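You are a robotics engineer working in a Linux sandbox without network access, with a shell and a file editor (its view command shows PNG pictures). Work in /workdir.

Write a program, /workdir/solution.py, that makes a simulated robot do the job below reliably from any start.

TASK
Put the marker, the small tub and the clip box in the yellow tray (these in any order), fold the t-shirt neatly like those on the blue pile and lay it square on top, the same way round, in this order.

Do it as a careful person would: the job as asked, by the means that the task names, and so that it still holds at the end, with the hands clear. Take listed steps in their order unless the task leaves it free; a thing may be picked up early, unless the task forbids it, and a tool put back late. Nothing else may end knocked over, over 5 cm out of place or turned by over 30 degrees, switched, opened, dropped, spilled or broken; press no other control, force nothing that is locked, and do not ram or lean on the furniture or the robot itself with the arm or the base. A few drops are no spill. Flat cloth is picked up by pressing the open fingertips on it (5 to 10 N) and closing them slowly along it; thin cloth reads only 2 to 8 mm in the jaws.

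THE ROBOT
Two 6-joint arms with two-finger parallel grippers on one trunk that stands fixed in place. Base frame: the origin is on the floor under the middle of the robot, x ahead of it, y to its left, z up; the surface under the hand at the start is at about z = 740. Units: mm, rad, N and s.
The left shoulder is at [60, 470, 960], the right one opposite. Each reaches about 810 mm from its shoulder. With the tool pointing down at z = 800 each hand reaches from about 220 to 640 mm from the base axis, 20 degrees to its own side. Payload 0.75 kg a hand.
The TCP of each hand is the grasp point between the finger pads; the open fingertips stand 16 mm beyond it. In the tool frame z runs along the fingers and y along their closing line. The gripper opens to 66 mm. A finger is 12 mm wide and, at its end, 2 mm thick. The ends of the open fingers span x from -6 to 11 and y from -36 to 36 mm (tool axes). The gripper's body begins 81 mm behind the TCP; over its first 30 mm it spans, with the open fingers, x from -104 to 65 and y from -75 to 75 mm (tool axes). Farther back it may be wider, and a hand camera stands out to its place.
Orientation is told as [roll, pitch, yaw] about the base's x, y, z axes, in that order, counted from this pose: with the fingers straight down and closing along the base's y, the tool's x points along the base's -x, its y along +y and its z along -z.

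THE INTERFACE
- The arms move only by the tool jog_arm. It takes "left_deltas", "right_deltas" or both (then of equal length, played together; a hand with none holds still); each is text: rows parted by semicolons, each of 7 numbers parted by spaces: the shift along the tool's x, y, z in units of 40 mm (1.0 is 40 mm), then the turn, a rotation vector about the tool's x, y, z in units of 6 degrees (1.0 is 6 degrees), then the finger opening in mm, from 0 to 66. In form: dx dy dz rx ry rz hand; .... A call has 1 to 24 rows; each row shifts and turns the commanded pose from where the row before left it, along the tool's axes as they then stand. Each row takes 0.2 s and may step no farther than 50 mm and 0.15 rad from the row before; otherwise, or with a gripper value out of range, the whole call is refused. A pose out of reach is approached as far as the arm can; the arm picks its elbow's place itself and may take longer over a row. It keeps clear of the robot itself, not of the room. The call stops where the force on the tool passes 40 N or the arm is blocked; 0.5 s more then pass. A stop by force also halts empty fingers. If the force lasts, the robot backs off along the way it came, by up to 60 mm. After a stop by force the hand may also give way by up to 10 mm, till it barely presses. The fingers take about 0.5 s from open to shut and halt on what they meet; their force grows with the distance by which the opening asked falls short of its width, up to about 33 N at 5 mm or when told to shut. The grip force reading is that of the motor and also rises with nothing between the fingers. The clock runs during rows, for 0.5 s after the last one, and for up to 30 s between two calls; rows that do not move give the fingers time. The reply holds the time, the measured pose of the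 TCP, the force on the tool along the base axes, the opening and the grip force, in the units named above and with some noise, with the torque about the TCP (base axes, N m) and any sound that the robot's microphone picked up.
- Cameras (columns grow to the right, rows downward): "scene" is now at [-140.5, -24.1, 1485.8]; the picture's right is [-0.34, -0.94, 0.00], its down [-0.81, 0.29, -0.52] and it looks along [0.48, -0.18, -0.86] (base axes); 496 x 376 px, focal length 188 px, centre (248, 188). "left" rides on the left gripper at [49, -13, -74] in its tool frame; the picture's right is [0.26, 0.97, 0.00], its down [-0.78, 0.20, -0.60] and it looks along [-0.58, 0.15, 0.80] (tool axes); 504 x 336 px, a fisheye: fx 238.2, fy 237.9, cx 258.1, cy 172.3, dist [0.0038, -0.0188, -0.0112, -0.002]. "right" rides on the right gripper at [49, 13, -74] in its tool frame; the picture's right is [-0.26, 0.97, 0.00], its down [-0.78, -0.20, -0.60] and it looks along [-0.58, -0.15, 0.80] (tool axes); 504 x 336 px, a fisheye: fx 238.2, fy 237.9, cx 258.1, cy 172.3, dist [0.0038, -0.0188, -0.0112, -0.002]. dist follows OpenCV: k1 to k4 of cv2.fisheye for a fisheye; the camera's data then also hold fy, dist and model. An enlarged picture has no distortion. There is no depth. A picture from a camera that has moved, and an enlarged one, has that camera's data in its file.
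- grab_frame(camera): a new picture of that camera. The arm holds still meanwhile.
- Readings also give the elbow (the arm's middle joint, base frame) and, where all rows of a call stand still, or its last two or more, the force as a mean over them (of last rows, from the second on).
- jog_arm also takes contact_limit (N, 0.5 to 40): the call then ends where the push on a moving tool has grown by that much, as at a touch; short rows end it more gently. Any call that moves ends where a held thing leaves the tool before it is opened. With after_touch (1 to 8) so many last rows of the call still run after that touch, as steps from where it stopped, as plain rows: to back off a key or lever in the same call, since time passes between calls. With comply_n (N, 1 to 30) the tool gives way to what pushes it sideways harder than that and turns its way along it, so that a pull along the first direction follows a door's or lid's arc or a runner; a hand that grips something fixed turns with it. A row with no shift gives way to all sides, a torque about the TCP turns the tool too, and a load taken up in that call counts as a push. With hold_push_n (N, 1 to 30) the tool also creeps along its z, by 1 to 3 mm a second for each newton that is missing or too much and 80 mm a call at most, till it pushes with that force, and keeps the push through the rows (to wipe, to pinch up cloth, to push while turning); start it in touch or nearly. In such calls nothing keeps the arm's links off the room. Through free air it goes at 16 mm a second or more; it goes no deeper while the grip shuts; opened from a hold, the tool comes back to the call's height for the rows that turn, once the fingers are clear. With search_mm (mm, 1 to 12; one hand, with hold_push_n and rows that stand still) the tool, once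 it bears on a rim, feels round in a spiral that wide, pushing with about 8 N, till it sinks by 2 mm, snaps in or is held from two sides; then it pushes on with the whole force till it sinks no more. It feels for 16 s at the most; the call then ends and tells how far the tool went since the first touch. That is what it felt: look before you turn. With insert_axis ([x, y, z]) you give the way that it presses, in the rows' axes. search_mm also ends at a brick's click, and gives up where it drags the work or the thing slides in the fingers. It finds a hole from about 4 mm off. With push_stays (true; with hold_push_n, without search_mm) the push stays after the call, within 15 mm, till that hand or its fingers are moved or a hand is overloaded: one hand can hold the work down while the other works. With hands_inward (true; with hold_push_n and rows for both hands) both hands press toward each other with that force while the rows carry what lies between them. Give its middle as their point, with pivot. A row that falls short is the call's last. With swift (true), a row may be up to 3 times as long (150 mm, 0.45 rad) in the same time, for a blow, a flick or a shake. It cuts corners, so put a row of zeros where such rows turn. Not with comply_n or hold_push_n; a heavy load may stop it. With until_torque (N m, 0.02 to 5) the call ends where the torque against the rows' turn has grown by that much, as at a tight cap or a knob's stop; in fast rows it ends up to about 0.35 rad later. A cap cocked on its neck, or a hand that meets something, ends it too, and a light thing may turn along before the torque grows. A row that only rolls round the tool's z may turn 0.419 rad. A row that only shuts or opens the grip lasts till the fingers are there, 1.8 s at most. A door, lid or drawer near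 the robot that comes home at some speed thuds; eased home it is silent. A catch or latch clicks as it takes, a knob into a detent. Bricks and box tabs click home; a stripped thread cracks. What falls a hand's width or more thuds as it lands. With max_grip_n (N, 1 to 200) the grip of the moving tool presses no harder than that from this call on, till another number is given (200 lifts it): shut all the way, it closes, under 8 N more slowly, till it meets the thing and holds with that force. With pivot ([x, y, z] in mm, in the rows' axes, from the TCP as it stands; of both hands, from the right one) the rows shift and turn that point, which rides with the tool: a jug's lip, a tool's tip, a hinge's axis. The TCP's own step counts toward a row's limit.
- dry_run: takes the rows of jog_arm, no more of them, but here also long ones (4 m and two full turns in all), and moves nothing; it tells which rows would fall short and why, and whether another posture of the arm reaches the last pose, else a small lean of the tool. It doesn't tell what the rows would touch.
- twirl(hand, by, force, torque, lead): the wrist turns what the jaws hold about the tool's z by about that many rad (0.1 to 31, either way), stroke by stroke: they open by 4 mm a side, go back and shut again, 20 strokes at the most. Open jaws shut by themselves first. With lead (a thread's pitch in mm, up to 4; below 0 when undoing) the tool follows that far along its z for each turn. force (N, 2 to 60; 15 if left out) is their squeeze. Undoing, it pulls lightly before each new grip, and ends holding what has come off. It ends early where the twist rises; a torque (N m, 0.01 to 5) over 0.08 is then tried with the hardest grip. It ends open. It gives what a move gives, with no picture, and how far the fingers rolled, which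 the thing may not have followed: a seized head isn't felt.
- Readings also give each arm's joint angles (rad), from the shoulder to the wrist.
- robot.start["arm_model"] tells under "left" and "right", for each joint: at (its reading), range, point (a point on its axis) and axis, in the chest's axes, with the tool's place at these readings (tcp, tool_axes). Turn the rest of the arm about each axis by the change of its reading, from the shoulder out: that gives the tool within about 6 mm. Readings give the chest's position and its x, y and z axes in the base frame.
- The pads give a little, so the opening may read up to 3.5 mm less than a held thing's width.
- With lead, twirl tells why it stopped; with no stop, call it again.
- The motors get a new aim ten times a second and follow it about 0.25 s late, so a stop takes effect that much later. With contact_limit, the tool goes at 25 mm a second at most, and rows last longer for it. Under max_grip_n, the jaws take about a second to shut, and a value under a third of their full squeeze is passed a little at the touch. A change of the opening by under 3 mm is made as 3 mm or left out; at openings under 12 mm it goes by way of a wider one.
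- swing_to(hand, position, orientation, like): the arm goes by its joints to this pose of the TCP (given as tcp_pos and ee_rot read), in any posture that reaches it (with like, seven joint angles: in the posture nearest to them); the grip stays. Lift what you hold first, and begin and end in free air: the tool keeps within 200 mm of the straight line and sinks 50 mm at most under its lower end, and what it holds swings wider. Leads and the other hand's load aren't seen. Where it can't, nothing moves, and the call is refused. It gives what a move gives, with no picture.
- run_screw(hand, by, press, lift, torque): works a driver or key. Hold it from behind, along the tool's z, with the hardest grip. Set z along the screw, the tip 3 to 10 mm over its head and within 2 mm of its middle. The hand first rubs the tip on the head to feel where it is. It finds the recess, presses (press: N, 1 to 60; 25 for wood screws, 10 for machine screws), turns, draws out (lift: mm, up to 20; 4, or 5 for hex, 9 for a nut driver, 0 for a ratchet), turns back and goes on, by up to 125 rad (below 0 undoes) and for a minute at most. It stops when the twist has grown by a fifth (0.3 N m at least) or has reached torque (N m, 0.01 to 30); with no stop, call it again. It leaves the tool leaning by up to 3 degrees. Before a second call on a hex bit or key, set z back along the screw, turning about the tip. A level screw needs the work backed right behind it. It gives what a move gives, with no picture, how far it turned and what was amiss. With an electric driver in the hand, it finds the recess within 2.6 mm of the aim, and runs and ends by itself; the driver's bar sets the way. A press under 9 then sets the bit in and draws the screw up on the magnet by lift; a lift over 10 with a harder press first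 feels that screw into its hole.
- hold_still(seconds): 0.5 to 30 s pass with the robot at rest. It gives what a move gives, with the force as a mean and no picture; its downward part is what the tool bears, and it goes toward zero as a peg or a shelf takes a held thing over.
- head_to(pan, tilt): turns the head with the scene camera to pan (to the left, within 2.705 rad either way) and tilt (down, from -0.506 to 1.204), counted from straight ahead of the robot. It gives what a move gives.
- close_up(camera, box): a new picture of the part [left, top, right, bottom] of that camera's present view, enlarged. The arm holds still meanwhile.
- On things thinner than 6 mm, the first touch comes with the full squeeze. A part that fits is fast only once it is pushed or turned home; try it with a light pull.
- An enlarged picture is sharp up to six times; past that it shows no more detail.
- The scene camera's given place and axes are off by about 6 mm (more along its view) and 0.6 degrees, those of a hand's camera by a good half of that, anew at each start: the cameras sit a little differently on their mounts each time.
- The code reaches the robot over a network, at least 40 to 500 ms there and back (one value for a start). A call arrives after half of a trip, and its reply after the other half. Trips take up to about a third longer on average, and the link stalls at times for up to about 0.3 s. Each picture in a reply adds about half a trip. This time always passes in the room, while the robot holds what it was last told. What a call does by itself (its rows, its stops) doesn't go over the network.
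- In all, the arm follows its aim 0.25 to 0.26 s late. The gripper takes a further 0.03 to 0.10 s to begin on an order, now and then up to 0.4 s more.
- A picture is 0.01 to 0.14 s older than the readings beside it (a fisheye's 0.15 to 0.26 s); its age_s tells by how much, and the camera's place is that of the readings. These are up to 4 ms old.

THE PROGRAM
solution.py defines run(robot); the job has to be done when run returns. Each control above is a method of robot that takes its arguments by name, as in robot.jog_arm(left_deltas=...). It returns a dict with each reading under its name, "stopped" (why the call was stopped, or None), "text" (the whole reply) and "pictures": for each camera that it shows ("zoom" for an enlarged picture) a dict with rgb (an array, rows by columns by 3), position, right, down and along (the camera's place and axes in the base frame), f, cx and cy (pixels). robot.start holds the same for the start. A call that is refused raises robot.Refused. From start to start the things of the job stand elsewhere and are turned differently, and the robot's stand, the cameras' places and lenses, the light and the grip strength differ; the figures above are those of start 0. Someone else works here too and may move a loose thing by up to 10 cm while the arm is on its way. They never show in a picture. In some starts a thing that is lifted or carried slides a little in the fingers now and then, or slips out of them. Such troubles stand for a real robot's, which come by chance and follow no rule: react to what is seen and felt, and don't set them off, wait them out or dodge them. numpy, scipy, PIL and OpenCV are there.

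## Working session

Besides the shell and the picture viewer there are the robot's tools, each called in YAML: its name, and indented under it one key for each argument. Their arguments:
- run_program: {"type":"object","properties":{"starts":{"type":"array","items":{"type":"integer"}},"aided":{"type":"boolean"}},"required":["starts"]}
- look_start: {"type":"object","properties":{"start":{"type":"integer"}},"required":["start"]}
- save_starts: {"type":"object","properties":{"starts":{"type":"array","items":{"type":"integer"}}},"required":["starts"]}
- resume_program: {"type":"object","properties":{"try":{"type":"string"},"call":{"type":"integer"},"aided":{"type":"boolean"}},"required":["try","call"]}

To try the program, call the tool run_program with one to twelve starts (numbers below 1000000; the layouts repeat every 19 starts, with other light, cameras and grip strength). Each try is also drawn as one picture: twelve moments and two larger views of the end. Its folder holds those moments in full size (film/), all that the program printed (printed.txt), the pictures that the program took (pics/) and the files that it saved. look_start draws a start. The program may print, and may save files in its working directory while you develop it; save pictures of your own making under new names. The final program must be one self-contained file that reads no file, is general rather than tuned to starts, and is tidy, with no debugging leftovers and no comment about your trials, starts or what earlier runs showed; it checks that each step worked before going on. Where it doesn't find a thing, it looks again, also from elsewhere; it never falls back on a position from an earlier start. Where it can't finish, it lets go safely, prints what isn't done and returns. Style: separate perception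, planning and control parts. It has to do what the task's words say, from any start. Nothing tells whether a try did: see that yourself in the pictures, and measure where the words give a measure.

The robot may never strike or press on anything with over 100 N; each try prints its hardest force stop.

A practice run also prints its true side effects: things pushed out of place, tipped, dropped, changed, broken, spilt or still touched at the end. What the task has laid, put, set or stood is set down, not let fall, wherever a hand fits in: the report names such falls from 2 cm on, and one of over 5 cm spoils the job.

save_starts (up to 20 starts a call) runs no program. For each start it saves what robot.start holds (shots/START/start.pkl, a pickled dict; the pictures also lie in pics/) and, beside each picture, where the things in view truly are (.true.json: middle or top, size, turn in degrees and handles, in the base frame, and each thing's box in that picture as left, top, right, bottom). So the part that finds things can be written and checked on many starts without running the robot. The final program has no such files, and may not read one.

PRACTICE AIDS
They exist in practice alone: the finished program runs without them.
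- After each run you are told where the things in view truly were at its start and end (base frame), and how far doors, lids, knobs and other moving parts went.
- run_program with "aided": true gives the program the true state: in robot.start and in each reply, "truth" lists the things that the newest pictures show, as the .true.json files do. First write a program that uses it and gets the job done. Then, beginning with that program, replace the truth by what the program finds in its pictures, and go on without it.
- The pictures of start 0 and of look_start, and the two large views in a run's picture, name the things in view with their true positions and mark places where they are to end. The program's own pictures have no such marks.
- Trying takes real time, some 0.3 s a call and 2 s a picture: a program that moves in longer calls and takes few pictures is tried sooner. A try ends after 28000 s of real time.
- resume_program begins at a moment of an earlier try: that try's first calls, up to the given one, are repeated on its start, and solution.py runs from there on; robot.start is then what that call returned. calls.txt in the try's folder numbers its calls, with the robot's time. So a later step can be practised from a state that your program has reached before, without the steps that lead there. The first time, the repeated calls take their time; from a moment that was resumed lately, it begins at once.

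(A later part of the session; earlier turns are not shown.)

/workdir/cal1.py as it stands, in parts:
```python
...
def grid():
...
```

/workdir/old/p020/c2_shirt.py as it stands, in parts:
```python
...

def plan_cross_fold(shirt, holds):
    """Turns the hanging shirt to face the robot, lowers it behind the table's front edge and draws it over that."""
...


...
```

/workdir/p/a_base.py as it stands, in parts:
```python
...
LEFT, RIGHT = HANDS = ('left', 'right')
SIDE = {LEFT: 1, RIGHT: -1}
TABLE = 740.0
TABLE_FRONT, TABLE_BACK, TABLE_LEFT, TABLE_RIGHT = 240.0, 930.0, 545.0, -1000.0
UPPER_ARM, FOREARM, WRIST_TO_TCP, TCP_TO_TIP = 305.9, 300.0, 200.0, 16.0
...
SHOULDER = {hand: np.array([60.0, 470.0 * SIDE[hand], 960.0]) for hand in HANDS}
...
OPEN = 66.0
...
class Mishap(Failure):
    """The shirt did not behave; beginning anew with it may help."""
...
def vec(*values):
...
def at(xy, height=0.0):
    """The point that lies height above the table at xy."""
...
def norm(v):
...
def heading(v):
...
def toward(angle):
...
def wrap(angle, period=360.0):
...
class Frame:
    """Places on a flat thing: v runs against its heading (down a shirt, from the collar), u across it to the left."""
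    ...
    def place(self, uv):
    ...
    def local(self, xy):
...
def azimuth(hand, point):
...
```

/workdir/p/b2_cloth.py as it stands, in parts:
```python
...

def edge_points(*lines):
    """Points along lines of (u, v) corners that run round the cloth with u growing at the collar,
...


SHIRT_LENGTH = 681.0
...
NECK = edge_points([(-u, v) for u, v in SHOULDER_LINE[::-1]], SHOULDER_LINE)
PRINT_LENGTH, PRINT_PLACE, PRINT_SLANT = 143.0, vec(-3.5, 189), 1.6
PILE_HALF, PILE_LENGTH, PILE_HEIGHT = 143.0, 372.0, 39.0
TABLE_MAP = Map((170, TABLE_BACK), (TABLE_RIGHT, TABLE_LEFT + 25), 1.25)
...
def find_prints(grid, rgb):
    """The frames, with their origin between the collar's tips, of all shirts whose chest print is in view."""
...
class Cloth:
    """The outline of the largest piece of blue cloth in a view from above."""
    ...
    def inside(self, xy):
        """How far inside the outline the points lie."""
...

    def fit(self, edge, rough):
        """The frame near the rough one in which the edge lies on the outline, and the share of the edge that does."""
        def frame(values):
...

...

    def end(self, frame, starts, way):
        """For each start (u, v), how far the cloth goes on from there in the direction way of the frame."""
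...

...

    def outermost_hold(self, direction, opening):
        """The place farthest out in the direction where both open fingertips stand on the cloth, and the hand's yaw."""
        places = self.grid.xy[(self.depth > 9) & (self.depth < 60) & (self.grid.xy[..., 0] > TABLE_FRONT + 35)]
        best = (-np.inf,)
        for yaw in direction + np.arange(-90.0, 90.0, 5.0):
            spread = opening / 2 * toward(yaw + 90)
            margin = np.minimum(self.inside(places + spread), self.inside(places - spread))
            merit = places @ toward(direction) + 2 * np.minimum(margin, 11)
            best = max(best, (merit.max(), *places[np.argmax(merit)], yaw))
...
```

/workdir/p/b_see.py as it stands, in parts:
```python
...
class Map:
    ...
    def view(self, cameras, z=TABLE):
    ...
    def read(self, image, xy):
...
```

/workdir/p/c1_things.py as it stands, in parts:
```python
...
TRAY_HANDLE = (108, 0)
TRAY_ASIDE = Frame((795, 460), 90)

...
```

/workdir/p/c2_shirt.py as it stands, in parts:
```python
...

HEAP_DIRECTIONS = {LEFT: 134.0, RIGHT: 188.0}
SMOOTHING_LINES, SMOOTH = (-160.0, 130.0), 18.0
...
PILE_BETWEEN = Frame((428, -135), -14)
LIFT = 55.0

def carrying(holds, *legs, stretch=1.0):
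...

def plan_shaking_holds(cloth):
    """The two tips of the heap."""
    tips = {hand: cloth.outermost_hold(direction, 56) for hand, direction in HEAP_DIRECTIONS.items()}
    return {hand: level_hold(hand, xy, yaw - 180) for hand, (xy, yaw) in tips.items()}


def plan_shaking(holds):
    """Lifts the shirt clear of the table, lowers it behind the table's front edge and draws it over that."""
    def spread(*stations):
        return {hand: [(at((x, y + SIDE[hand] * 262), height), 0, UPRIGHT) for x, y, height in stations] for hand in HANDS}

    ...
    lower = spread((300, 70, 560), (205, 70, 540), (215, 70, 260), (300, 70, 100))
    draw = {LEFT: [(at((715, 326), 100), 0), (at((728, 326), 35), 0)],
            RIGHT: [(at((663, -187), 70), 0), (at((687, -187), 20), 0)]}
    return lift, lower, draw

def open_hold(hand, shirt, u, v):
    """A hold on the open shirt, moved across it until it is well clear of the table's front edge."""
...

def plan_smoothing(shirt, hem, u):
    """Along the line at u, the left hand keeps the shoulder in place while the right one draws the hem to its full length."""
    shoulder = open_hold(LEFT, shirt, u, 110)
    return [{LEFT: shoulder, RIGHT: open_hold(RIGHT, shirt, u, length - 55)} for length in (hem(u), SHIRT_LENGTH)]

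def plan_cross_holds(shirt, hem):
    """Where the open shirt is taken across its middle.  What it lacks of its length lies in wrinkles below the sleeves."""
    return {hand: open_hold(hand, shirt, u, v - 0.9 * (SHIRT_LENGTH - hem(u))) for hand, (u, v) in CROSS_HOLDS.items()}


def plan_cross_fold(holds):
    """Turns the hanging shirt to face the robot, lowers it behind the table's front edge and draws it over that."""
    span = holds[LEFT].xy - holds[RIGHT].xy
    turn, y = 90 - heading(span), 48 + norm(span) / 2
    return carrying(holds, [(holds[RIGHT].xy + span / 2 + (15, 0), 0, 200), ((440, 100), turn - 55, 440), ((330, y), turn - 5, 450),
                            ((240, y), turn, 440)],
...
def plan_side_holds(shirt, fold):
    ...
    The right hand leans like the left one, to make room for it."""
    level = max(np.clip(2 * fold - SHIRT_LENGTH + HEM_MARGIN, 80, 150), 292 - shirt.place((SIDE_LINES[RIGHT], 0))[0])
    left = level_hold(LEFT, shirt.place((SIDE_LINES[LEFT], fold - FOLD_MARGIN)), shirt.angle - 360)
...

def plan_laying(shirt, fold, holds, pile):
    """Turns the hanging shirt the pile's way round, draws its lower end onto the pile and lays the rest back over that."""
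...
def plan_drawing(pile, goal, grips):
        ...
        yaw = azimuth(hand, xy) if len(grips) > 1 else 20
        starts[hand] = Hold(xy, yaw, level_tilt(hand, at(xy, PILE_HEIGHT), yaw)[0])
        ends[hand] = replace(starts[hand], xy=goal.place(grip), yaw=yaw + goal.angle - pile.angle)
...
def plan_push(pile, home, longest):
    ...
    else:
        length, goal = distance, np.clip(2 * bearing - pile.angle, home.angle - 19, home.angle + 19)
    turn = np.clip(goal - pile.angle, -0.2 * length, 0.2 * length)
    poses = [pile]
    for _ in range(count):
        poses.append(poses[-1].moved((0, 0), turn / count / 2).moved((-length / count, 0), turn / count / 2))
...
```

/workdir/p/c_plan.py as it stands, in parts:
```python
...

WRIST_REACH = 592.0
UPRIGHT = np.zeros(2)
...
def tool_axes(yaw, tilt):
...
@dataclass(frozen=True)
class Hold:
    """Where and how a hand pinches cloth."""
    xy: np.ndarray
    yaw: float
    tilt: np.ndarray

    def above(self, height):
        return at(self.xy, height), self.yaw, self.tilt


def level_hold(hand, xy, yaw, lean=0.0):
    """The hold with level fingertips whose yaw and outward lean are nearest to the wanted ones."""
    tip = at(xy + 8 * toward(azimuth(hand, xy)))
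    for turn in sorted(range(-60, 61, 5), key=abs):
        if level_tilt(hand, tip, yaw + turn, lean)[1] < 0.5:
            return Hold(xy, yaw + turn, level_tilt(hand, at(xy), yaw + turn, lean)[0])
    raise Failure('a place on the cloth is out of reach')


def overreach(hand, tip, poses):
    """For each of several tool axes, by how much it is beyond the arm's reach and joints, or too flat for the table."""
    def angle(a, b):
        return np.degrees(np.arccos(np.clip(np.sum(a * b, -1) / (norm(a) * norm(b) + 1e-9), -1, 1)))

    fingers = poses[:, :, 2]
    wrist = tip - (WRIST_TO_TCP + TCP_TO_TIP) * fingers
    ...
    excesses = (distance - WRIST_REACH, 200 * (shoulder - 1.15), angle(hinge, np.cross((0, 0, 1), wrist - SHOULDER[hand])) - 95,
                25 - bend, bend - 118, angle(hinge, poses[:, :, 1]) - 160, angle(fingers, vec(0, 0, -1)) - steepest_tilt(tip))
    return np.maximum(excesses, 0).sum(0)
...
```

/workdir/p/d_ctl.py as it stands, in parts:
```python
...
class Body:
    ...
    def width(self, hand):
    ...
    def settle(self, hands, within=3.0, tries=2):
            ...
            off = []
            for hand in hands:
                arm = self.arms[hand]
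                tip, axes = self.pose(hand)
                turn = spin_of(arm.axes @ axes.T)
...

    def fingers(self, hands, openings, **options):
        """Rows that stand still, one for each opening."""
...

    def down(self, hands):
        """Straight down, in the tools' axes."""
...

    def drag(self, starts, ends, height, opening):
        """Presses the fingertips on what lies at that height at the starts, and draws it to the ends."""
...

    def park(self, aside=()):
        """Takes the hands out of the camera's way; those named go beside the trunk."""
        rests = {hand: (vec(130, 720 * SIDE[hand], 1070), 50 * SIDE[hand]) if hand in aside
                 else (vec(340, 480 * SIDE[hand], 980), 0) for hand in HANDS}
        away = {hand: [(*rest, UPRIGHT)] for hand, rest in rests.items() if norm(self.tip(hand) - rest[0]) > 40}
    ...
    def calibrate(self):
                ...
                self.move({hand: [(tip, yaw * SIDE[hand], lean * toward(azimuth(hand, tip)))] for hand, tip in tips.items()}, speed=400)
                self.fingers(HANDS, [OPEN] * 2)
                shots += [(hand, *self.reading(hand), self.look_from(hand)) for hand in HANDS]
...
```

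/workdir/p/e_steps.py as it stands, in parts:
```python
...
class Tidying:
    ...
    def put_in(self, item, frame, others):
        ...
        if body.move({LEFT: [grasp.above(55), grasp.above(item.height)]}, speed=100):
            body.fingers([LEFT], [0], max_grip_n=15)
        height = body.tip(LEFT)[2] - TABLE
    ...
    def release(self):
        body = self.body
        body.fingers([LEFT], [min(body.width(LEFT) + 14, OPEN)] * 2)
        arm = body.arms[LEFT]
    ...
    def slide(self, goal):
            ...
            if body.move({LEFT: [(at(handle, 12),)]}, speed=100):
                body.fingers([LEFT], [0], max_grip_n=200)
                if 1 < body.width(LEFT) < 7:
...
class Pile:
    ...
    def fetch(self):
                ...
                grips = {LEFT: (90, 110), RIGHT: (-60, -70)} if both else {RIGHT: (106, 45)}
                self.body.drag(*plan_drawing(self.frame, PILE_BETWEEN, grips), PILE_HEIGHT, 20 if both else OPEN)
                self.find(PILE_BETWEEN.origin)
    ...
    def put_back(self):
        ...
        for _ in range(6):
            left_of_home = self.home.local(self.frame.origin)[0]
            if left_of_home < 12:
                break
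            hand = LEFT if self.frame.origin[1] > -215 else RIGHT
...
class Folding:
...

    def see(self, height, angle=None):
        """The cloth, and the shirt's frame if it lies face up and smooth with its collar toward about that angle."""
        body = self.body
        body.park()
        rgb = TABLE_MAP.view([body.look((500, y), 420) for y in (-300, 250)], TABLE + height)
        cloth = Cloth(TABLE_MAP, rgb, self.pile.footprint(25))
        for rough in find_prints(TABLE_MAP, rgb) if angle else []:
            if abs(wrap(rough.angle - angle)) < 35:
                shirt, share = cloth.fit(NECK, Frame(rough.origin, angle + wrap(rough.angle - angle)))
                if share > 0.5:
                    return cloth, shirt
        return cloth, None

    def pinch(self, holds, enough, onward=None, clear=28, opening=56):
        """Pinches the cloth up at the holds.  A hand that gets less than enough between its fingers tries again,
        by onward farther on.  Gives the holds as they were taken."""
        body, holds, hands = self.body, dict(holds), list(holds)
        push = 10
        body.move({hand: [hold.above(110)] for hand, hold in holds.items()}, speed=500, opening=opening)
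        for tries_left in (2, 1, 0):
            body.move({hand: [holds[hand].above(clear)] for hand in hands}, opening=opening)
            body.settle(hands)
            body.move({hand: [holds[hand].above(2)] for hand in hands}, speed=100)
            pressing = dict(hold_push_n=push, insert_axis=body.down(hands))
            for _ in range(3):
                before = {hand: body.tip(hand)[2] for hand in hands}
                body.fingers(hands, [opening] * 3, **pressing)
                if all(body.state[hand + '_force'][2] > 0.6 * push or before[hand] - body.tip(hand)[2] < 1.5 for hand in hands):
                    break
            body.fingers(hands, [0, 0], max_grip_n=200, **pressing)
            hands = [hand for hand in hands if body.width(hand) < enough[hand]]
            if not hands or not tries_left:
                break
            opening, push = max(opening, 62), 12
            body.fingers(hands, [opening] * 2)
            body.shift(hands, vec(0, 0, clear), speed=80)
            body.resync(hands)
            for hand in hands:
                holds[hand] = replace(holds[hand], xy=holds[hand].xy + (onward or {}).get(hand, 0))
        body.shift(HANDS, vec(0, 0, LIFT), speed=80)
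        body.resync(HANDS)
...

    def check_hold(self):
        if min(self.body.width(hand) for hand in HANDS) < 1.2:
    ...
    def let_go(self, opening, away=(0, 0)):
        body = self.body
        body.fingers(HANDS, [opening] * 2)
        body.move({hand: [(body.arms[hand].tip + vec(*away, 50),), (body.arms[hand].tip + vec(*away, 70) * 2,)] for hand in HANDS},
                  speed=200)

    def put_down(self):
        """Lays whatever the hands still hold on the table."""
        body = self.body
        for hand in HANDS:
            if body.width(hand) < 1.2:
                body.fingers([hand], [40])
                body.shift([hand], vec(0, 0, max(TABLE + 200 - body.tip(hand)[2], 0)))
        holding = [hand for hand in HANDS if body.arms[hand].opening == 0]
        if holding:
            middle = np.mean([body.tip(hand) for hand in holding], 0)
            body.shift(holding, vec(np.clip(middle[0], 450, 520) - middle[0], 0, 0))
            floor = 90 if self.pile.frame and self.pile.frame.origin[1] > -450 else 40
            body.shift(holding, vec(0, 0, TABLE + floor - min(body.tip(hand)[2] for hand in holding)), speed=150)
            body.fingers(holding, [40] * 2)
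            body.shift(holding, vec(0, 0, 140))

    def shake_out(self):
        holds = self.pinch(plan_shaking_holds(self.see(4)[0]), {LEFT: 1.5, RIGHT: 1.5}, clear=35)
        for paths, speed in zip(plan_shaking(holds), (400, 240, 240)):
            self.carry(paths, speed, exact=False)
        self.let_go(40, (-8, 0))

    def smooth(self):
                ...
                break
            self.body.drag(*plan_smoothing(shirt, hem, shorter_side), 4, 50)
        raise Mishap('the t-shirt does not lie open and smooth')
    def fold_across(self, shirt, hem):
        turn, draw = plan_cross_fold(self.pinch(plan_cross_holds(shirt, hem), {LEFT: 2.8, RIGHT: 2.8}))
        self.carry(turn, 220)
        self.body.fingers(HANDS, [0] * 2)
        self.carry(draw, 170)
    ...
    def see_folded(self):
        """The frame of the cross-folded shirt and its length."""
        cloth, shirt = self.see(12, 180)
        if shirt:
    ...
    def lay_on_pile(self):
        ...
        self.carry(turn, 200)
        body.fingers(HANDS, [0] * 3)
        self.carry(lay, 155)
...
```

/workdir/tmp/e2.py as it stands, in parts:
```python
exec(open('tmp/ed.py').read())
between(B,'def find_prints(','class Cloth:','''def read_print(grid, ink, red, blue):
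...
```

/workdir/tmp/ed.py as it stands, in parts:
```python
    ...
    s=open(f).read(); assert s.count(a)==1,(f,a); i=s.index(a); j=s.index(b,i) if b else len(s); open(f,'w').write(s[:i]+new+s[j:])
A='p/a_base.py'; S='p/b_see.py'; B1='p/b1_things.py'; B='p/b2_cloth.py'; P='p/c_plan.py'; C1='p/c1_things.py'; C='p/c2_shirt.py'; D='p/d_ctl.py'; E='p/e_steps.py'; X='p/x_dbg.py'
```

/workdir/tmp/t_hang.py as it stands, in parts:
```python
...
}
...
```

```bash
cd /workdir && cat tmp/ed.py && cat > tmp/e25.py <<'EOF'
exec(open('tmp/ed.py').read())
# perception
between(B,'def edge_points','PRINT_LENGTH, PRINT_PLACE','SHIRT_LENGTH = 679.0\n')
between(B,'    def fit(self','    def end(self','')
between(B,'    def outermost_hold','        best = (-np.inf,)','''    def outermost_hold(self, direction, opening, margin):
        """The place farthest out in the direction where both open fingertips stand that far within the cloth, and the yaw."""
        places = self.grid.xy[(self.depth > 9) & (self.depth < 60) & (self.grid.xy[..., 0] > TABLE_FRONT + 35)]
''')
sub(B,'''            margin = np.minimum(self.inside(places + spread), self.inside(places - spread))
            merit = places @ toward(direction) + 2 * np.minimum(margin, 11)''','''            depth = np.minimum(self.inside(places + spread), self.inside(places - spread))
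            merit = places @ toward(direction) + 2 * np.minimum(depth, margin)''')
# planning
between(P,'class Hold:','def overreach','''class Hold:
    """Where and how a hand puts its fingertips on cloth."""
    xy: np.ndarray
    yaw: float
    tilt: np.ndarray
    opening: float

    def above(self, height):
        return at(self.xy, height), self.yaw, self.tilt


def level_hold(hand, places, yaw, opening, lean=0.0, most_turn=60):
    """The hold with level fingertips at the first of the places that is within reach and clear of the trunk.
    Its yaw and outward lean are as near to the wanted ones as can be."""
    for xy in places:
        tip = at(xy + 8 * toward(azimuth(hand, xy)))
        for turn in sorted(range(-most_turn, most_turn + 1, 5), key=abs):
            if level_tilt(hand, tip, yaw + turn, lean)[1] < 0.5:
                hold = Hold(xy, yaw + turn, level_tilt(hand, at(xy), yaw + turn, lean)[0], opening)
                if (at(xy) - (WRIST_TO_TCP + TCP_TO_TIP) * tool_axes(hold.yaw, hold.tilt)[:, 2])[0] > TRUNK_FRONT:
                    return hold
    raise Mishap('a place on the cloth is out of reach')


''')
sub(P,'WRIST_REACH = 592.0','WRIST_REACH, TRUNK_FRONT = 592.0, 200.0')
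sub(P,'25 - bend, bend - 118','18 - bend, bend - 118')
between(C,'HEAP_DIRECTIONS','LIFT = 55','''HEAP_TIPS = {LEFT: dict(direction=134, opening=48, margin=11), RIGHT: dict(direction=188, opening=56, margin=15)}
SMOOTHING_LINES, SMOOTH = (-152.0, 138.0), 18.0
CROSS_HOLDS = {LEFT: vec(-172, 382), RIGHT: vec(198, 367)}
SIDE_LINES = {LEFT: 143.0, RIGHT: 131.0}
SIDE_OPENINGS = {LEFT: 56, RIGHT: 56}
HEM_MARGIN, FOLD_MARGIN = 32.0, 32.0
PILE_BETWEEN = Frame((428, -162), -15)
''')
between(C,'def plan_shaking_holds','def plan_shaking(','''def plan_shaking_holds(cloth):
    """The two tips of the heap."""
    tips = {hand: cloth.outermost_hold(**tip) for hand, tip in HEAP_TIPS.items()}
    return {hand: level_hold(hand, [xy], yaw - 180, HEAP_TIPS[hand]['opening']) for hand, (xy, yaw) in tips.items()}


''')
sub(C,'SIDE[hand] * 262','SIDE[hand] * 256')
sub(C,'''    draw = {LEFT: [(at((715, 326), 100), 0), (at((728, 326), 35), 0)],
            RIGHT: [(at((663, -187), 70), 0), (at((687, -187), 20), 0)]}''','''    draw = {LEFT: [(at((710, 324), 100), 0), (at((723, 324), 35), 0)],
            RIGHT: [(at((660, -185), 70), 0), (at((684, -185), 20), 0)]}''')
between(C,'def open_hold','def plan_smoothing','''def open_hold(hand, shirt, u, v, opening):
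    """A hold on the open shirt, moved toward its middle until it is within reach and well clear of the table's edge."""
    places = shirt.place([(u - np.copysign(inward, u), v) for inward in range(0, 120, 4)])
    return level_hold(hand, places[places[:, 0] > TABLE_FRONT + 32], shirt.angle - 90, opening, most_turn=5)


''')
sub(C,'''    shoulder = open_hold(LEFT, shirt, u, 110)
    return [{LEFT: shoulder, RIGHT: open_hold(RIGHT, shirt, u, length - 55)} for length in (hem(u), SHIRT_LENGTH)]''','''    starts = {LEFT: open_hold(LEFT, shirt, u, 114, 50), RIGHT: open_hold(RIGHT, shirt, u, hem(u) - 55, 50)}
    return starts, {**starts, RIGHT: replace(starts[RIGHT], xy=starts[RIGHT].xy + (SHIRT_LENGTH - hem(u)) * shirt.axes[1])}''')
sub(C,"v - 0.9 * (SHIRT_LENGTH - hem(u))) for","v - 0.9 * (SHIRT_LENGTH - hem(u)), 56) for")
sub(C,"def plan_cross_fold(holds):","def plan_cross_fold(shirt, holds):")
sub(C,"    turn, y = 90 - heading(span), 48 + norm(span) / 2\n","    turn, y = 88.5 - heading(span), min(248 - shirt.local(holds[RIGHT].xy)[0], 72) + norm(span) / 2\n")
between(C,"    level = max(np.clip","def plan_laying",'''    level = max(np.clip(2 * fold - SHIRT_LENGTH + HEM_MARGIN, 76, 146), 292 - shirt.place((SIDE_LINES[RIGHT], 0))[0])
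    places = {hand: shirt.place([(SIDE_LINES[hand], v)]) for hand, v in ((LEFT, fold - FOLD_MARGIN), (RIGHT, level))}
    left = level_hold(LEFT, places[LEFT], shirt.angle - 360, SIDE_OPENINGS[LEFT])
    lean = np.clip(norm(left.tilt) - 3, 18, 27)
    return {LEFT: left, RIGHT: level_hold(RIGHT, places[RIGHT], shirt.angle - 172, SIDE_OPENINGS[RIGHT], lean)}


''')
sub(C,"starts[hand] = Hold(xy, yaw, level_tilt(hand, at(xy, PILE_HEIGHT), yaw)[0])","starts[hand] = Hold(xy, yaw, level_tilt(hand, at(xy, PILE_HEIGHT), yaw)[0], 20 if len(grips) > 1 else OPEN)")
sub(C,'''        length, goal = distance, np.clip(2 * bearing - pile.angle, home.angle - 19, home.angle + 19)
    turn = np.clip(goal - pile.angle, -0.2 * length, 0.2 * length)
''','''        length, goal = distance, np.clip(2 * bearing - pile.angle, home.angle - 19, home.angle + 19)
    turn = np.clip(goal - pile.angle, -0.2 * length, 0.2 * length)
    length = np.clip(way @ toward(pile.angle + turn / 2 - 90), 10, length)
''')
sub(P.replace('c_plan','c1_things'),"TRAY_ASIDE = Frame((795, 460), 90)","TRAY_ASIDE = Frame((770, 472), 90)")
# control
between(D,"    def fingers(self","    def down(self",'''    def fingers(self, hands, opening=None, rows=2, **options):
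        """Rows that stand still, while the fingers go to the opening or keep theirs."""
        done = self.send({hand: [(*self.arms[hand].sent, self.arms[hand].opening if opening is None else opening)] * rows
                          for hand in hands}, **options)
        if done and 'hold_push_n' in options:
            for hand in hands:
                self.adopt(hand, turned=False)
        return done

    def above(self, holds, height, **options):
        """Goes to that height over the holds, with their openings."""
        for hand, hold in holds.items():
            self.arms[hand].opening = hold.opening
        return self.move({hand: [hold.above(height)] for hand, hold in holds.items()}, **options)

''')
between(D,"    def drag(self","        for hand in hands:\n            self.adopt(hand, turned=False)\n        self.shift(hands, vec(0, 0, 120))",'''    def drag(self, starts, ends, height, push):
        """Presses the fingertips on what lies at that height at the starts, and draws it to the ends."""
        hands = list(starts)
        self.above(starts, height + 130, speed=500)
        self.above(starts, height + 26)
        self.settle(hands)
        self.above(starts, height - 1, speed=100)
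        self.fingers(hands, rows=4, hold_push_n=push, insert_axis=self.down(hands))
        if all(abs(self.tip(hand)[2] - TABLE - height) < 14 for hand in hands):
            self.move({hand: [(at(hold.xy, self.arms[hand].tip[2] - TABLE), hold.yaw)] for hand, hold in ends.items()},
                      speed=120, hold_push_n=push, insert_axis=self.down(hands))
''')
sub(D,"self.fingers(HANDS, [OPEN] * 2)","self.fingers(HANDS, OPEN)")
sub(E,"body.fingers([LEFT], [0], max_grip_n=15)","body.fingers([LEFT], 0, rows=1, max_grip_n=15)")
sub(E,"body.fingers([LEFT], [min(body.width(LEFT) + 14, OPEN)] * 2)","body.fingers([LEFT], min(body.width(LEFT) + 14, OPEN))")
sub(E,"body.fingers([LEFT], [0], max_grip_n=200)","body.fingers([LEFT], 0, rows=1, max_grip_n=200)")
sub(E,"PILE_HEIGHT, 20 if both else OPEN)","PILE_HEIGHT, 12)")
sub(E,'''            left_of_home = self.home.local(self.frame.origin)[0]
            if left_of_home < 12:
''','''            way = self.frame.local(self.home.origin)
            if way[0] > -15 or norm(way) < 25:
''')
between(E,"    def see(self","    def check_hold",'''    def see(self, height, angle=None):
        """The cloth, and the shirt's frame if it lies face up with its collar toward about that angle."""
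        body = self.body
        body.park()
        rgb = TABLE_MAP.view([body.look((500, y), 420) for y in (-300, 250)], TABLE + height)
        cloth = Cloth(TABLE_MAP, rgb, self.pile.footprint(25))
        for shirt in find_prints(TABLE_MAP, rgb) if angle else []:
            if abs(wrap(shirt.angle - angle)) < 35:
                return cloth, Frame(shirt.origin, angle + wrap(shirt.angle - angle))
        return cloth, None

    def pinch(self, holds, enough, onward=None, clear=28):
        """Pinches the cloth up at the holds.  A hand that gets less than enough between its fingers tries again,
        by onward farther on.  Gives the holds as they were taken."""
        body, holds, hands = self.body, dict(holds), list(holds)
        body.above(holds, 110, speed=500)
        for tries_left, push in ((2, 10), (1, 12), (0, 12)):
            body.above({hand: holds[hand] for hand in hands}, clear)
            body.settle(hands)
            body.above({hand: holds[hand] for hand in hands}, 2, speed=100)
            pressing = dict(hold_push_n=push, insert_axis=body.down(hands))
            for _ in range(3):
                before = {hand: body.tip(hand)[2] for hand in hands}
                body.fingers(hands, rows=3, **pressing)
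                if all(body.state[hand + '_force'][2] > 0.6 * push or before[hand] - body.tip(hand)[2] < 1.5 for hand in hands):
                    break
            body.fingers(hands, 0, max_grip_n=200, **pressing)
            hands = [hand for hand in hands if body.width(hand) < enough[hand]]
            if not hands or not tries_left:
                break
            body.fingers(hands, 62)
            body.shift(hands, vec(0, 0, clear), speed=80)
            body.resync(hands)
            for hand in hands:
                holds[hand] = replace(holds[hand], xy=holds[hand].xy + (onward or {}).get(hand, 0), opening=62)
        body.shift(HANDS, vec(0, 0, LIFT), speed=80)
        body.resync(HANDS)
        self.check_hold()
        return holds

''')
sub(E,"        body.fingers(HANDS, [opening] * 2)\n        body.move({hand: [(body.arms","        body.fingers(HANDS, opening)\n        body.move({hand: [(body.arms")
between(E,"    def put_down(self","    def shake_out",'''    def put_down(self):
        """Draws whatever the hands still hold onto the table and lays it down there."""
        body = self.body
        for hand in HANDS:
            if body.width(hand) < 1.2:
                body.fingers([hand], 40)
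                body.shift([hand], vec(0, 0, max(TABLE + 200 - body.tip(hand)[2], 0)))
        holding = [hand for hand in HANDS if body.arms[hand].opening == 0]
        if len(holding) == 1:
            body.park(hands=set(HANDS) - set(holding))
            side = SIDE[holding[0]]
            body.move({holding[0]: [(at((450, 150 * side), 660), 0, UPRIGHT), (at((620, 200 * side), 420),),
                                    (at((560, 300 * side), 200),)]})
        if holding:
            middle = np.mean([body.tip(hand) for hand in holding], 0)
            body.shift(holding, vec(np.clip(middle[0], 450, 560) - middle[0], 0, 0))
            floor = 90 if self.pile.frame and self.pile.frame.origin[1] > -450 else 50
            body.shift(holding, vec(0, 0, TABLE + floor - min(body.tip(hand)[2] for hand in holding)), speed=150)
            body.fingers(holding, 40)
            body.shift(holding, vec(0, 0, 140))

''')
sub(D,"    def park(self, aside=()):","    def park(self, aside=(), hands=HANDS):")
sub(D,"980), 0) for hand in HANDS}","980), 0) for hand in hands}")
sub(E,"shorter_side), 4, 50)","shorter_side), 4, 8)")
sub(E,"plan_cross_fold(self.pinch(","plan_cross_fold(shirt, self.pinch(")
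sub(E,"self.body.fingers(HANDS, [0] * 2)","self.body.fingers(HANDS)")
sub(E,"body.fingers(HANDS, [0] * 3)","body.fingers(HANDS, rows=3)")
sub(E,"self.see(12, 180)","self.see(8, 180)")
EOF
python3 tmp/e25.py && grep -n "fingers(" p/*.py | cut -c1-150
```

```text
def sub(f,a,b):
    s=open(f).read(); assert s.count(a)==1,(f,a,s.count(a)); open(f,'w').write(s.replace(a,b))
def between(f,a,b,new):
    s=open(f).read(); assert s.count(a)==1,(f,a); i=s.index(a); j=s.index(b,i) if b else len(s); open(f,'w').write(s[:i]+new+s[j:])
A='p/a_base.py'; S='p/b_see.py'; B1='p/b1_things.py'; B='p/b2_cloth.py'; P='p/c_plan.py'; C1='p/c1_things.py'; C='p/c2_shirt.py'; D='p/d_ctl.py'; E='p/e_steps.py'; X='p/x_dbg.py'Traceback (most recent call last):
  File "/workdir/tmp/e25.py", line 40, in <module>
    between(C,'HEAP_DIRECTIONS','LIFT = 55','''HEAP_TIPS = {LEFT: dict(direction=134, opening=48, margin=11), RIGHT: dict(direction=188, opening=56, margin=15)}
    ~~~~~~~^^^^^^^^^^^^^^^^^^^^^^^^^^^^^^^^^^^^^^^^^^^^^^^^^^^^^^^^^^^^^^^^^^^^^^^^^^^^^^^^^^^^^^^^^^^^^^^^^^^^^^^^^^^^^^^^^^^^^^^^^^^^^^^^^^^^^^^^^^^^^^^^^^^^^
    SMOOTHING_LINES, SMOOTH = (-152.0, 138.0), 18.0
    ^^^^^^^^^^^^^^^^^^^^^^^^^^^^^^^^^^^^^^^^^^^^^^^
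    ...<4 lines>...
    PILE_BETWEEN = Frame((428, -162), -15)
    ^^^^^^^^^^^^^^^^^^^^^^^^^^^^^^^^^^^^^^
    ''')
    ^^^^
  File "<string>", line 4, in between
AssertionError: ('p/c2_shirt.py', 'HEAP_DIRECTIONS')
```

```bash
cd /workdir && (echo "exec(open('tmp/ed.py').read())"; sed -n '40,$p' tmp/e25.py | sed "1s/between(C,'HEAP_DIRECTIONS',/between(C,'HEAP_DIRECTIONS = ',/") > tmp/e25b.py && python3 tmp/e25b.py && grep -n "fingers(" p/*.py | cut -c1-150
```

```text
p/d_ctl.py:199:    def fingers(self, hands, opening=None, rows=2, **options):
p/d_ctl.py:225:        self.fingers(hands, rows=4, hold_push_n=push, insert_axis=self.down(hands))
p/d_ctl.py:258:                self.fingers(HANDS, OPEN)
p/e_steps.py:57:            body.fingers([LEFT], 0, rows=1, max_grip_n=15)
p/e_steps.py:71:        body.fingers([LEFT], min(body.width(LEFT) + 14, OPEN))
p/e_steps.py:103:                body.fingers([LEFT], 0, rows=1, max_grip_n=200)
p/e_steps.py:234:                body.fingers(hands, rows=3, **pressing)
p/e_steps.py:237:            body.fingers(hands, 0, max_grip_n=200, **pressing)
p/e_steps.py:241:            body.fingers(hands, 62)
p/e_steps.py:263:        body.fingers(HANDS, opening)
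p/e_steps.py:272:                body.fingers([hand], 40)
p/e_steps.py:285:            body.fingers(holding, 40)
p/e_steps.py:313:        self.body.fingers(HANDS)
p/e_steps.py:333:        body.fingers(HANDS, rows=3)
```

```bash
cd /workdir && cat > tmp/e25c.py <<'EOF'
exec(open('tmp/ed.py').read())
between(C,"def plan_laying","def plan_drawing",'''def plan_laying(shirt, fold, holds, pile):
    """Turns the hanging shirt the pile's way round, draws its lower end onto the pile and lays the rest back over that."""
    middle = np.mean([hold.xy for hold in holds.values()], 0)
    level, turn = shirt.local(middle)[1] - fold / 2 - 14, (pile.angle - shirt.angle) % 360
    beyond = norm(pile.place((-180, level + norm(holds[LEFT].xy - middle))) - SHOULDER[LEFT][:2]) - 792
    short = 1.25 * max(beyond, 0)

    def over_pile(*places):
        return [(pile.place((u, level)), turn, PILE_HEIGHT + height) for u, height in places]

    return carrying(holds, [(middle + (0, 30), 10, 250), ((430, 100), 0.3 * turn, 430), ((380, 40), 0.6 * turn, 445),
                            ((400, 10), 0.85 * turn, 470)] + over_pile((110, 470)),
                    over_pile((-50, 330), (short - 185, 305), (short / 2 - 165, 245), (-135, 180), (-70, 130), (15, 85), (90, 52), (121, 32)),
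                    stretch=1.02)


''')
EOF
python3 tmp/e25c.py; cat > p/x_var.py <<'EOF'
V={}
def variant(st):
    global PILE_BETWEEN
    V.update(pile=st%2,opening=(56,48)[st//2%2],low=(st//4+st)%2); log('VARIANT',st,V)
    if V['pile']: PILE_BETWEEN=Frame((442,-200),-25)
    SIDE_OPENINGS[RIGHT]=V['opening']
_pl=plan_laying
def plan_laying(*a):
    turn,lay=_pl(*a)
    if V['low']:
        for k,d in zip((-1,-2,-3),(11,7,3)): lay[RIGHT][k]=(lay[RIGHT][k][0]-vec(0,0,d),*lay[RIGHT][k][1:])
    return turn,lay
_carry=Folding.carry
def carry(s,paths,speed,**k):
    _carry(s,paths,speed,**k)
    if speed==200:
        b=s.body; b.look(at(np.mean([b.tip(x) for x in HANDS],0),230),380); save('phang',LOOKS[-1]['cam']['rgb'])
Folding.carry=carry
EOF
./mk.sh a_base.py b_see.py b1_things.py b2_cloth.py c_plan.py c1_things.py c2_shirt.py d_ctl.py e_steps.py x_dbg.py x_var.py; for s in 7 8; do python3 mock.py $s 2>&1 | tail -12; grep "^!!\|Folding.pinch\|=> smooth\|=> see_f\|VARI" tmp/mock/log.txt | cut -c1-200; done
```

```text
Not done: the t-shirt is not folded neatly on the pile (the t-shirt does not lie square on the pile).
push (F(442,-200;-25.0), F(562,-740;10.0), 70.0) -> F(420,-266;-11.0) contact [143.  89.]
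push (F(420,-266;-11.0), F(562,-740;10.0), 1000) -> F(482,-567;34.3) contact [143.  64.]
push (F(482,-567;34.3), F(562,-740;10.0), 1000) -> F(562,-739;15.3) contact [143. -44.]
7 ok 247
VARIANT 7 {'pile': 1, 'opening': 48, 'low': 0}
## Folding.pinch ({left:H(411,-20;-41;[ 6. -5.]), right:H(321,-418;-22;[-8.  3.])}, {left:1.5, right:1.5}) call 110 t 83.99999999999999 real 1
=> smooth (F(367,437;100.3), hem[680. 676. 671.])
## Folding.pinch ({left:H(605,91;5;[36.  3.]), right:H(272,54;10;[0. 0.])}, {left:2.8, right:2.8}) call 126 t 107.99999999999997 real 1
=> see_folded (F(223,245;177.0), 387.0)
=> see_folded (F(223,245;177.0), 387.0)
## Folding.pinch ({left:H(570,84;-183;[24. -1.]), right:H(343,108;15;[25.  7.])}, {left:2.6, right:5.0}, {right:[18.  -0.9]}) call 170 t 163.59999999999997 real 2
!! Folding lay_on_pile Failure('the t-shirt does not lie square on the pile')
Not done: the t-shirt is not folded neatly on the pile (the t-shirt does not lie square on the pile).
push (F(428,-162;-15.0), F(562,-740;10.0), 108.0) -> F(420,-269;6.6) contact [143.  89.]
push (F(420,-269;6.6), F(562,-740;10.0), 1000) -> F(500,-569;23.3) contact [143.  24.]
push (F(500,-569;23.3), F(562,-740;10.0), 1000) -> F(562,-740;16.7) contact [143. -16.]
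8 ok 250
VARIANT 8 {'pile': 0, 'opening': 56, 'low': 0}
## Folding.pinch ({left:H(411,-20;-41;[ 6. -5.]), right:H(321,-418;-22;[-8.  3.])}, {left:1.5, right:1.5}) call 112 t 86.79999999999997 real 1
=> smooth (F(367,437;100.3), hem[680. 676. 671.])
## Folding.pinch ({left:H(605,91;5;[36.  3.]), right:H(272,54;10;[0. 0.])}, {left:2.8, right:2.8}) call 128 t 110.79999999999995 real 1
=> see_folded (F(223,245;177.0), 387.0)
=> see_folded (F(223,245;177.0), 387.0)
## Folding.pinch ({left:H(570,84;-183;[24. -1.]), right:H(343,108;15;[25.  7.])}, {left:2.6, right:5.0}, {right:[18.  -0.9]}) call 173 t 167.49999999999994 real 2
!! Folding lay_on_pile Failure('the t-shirt does not lie square on the pile')
```

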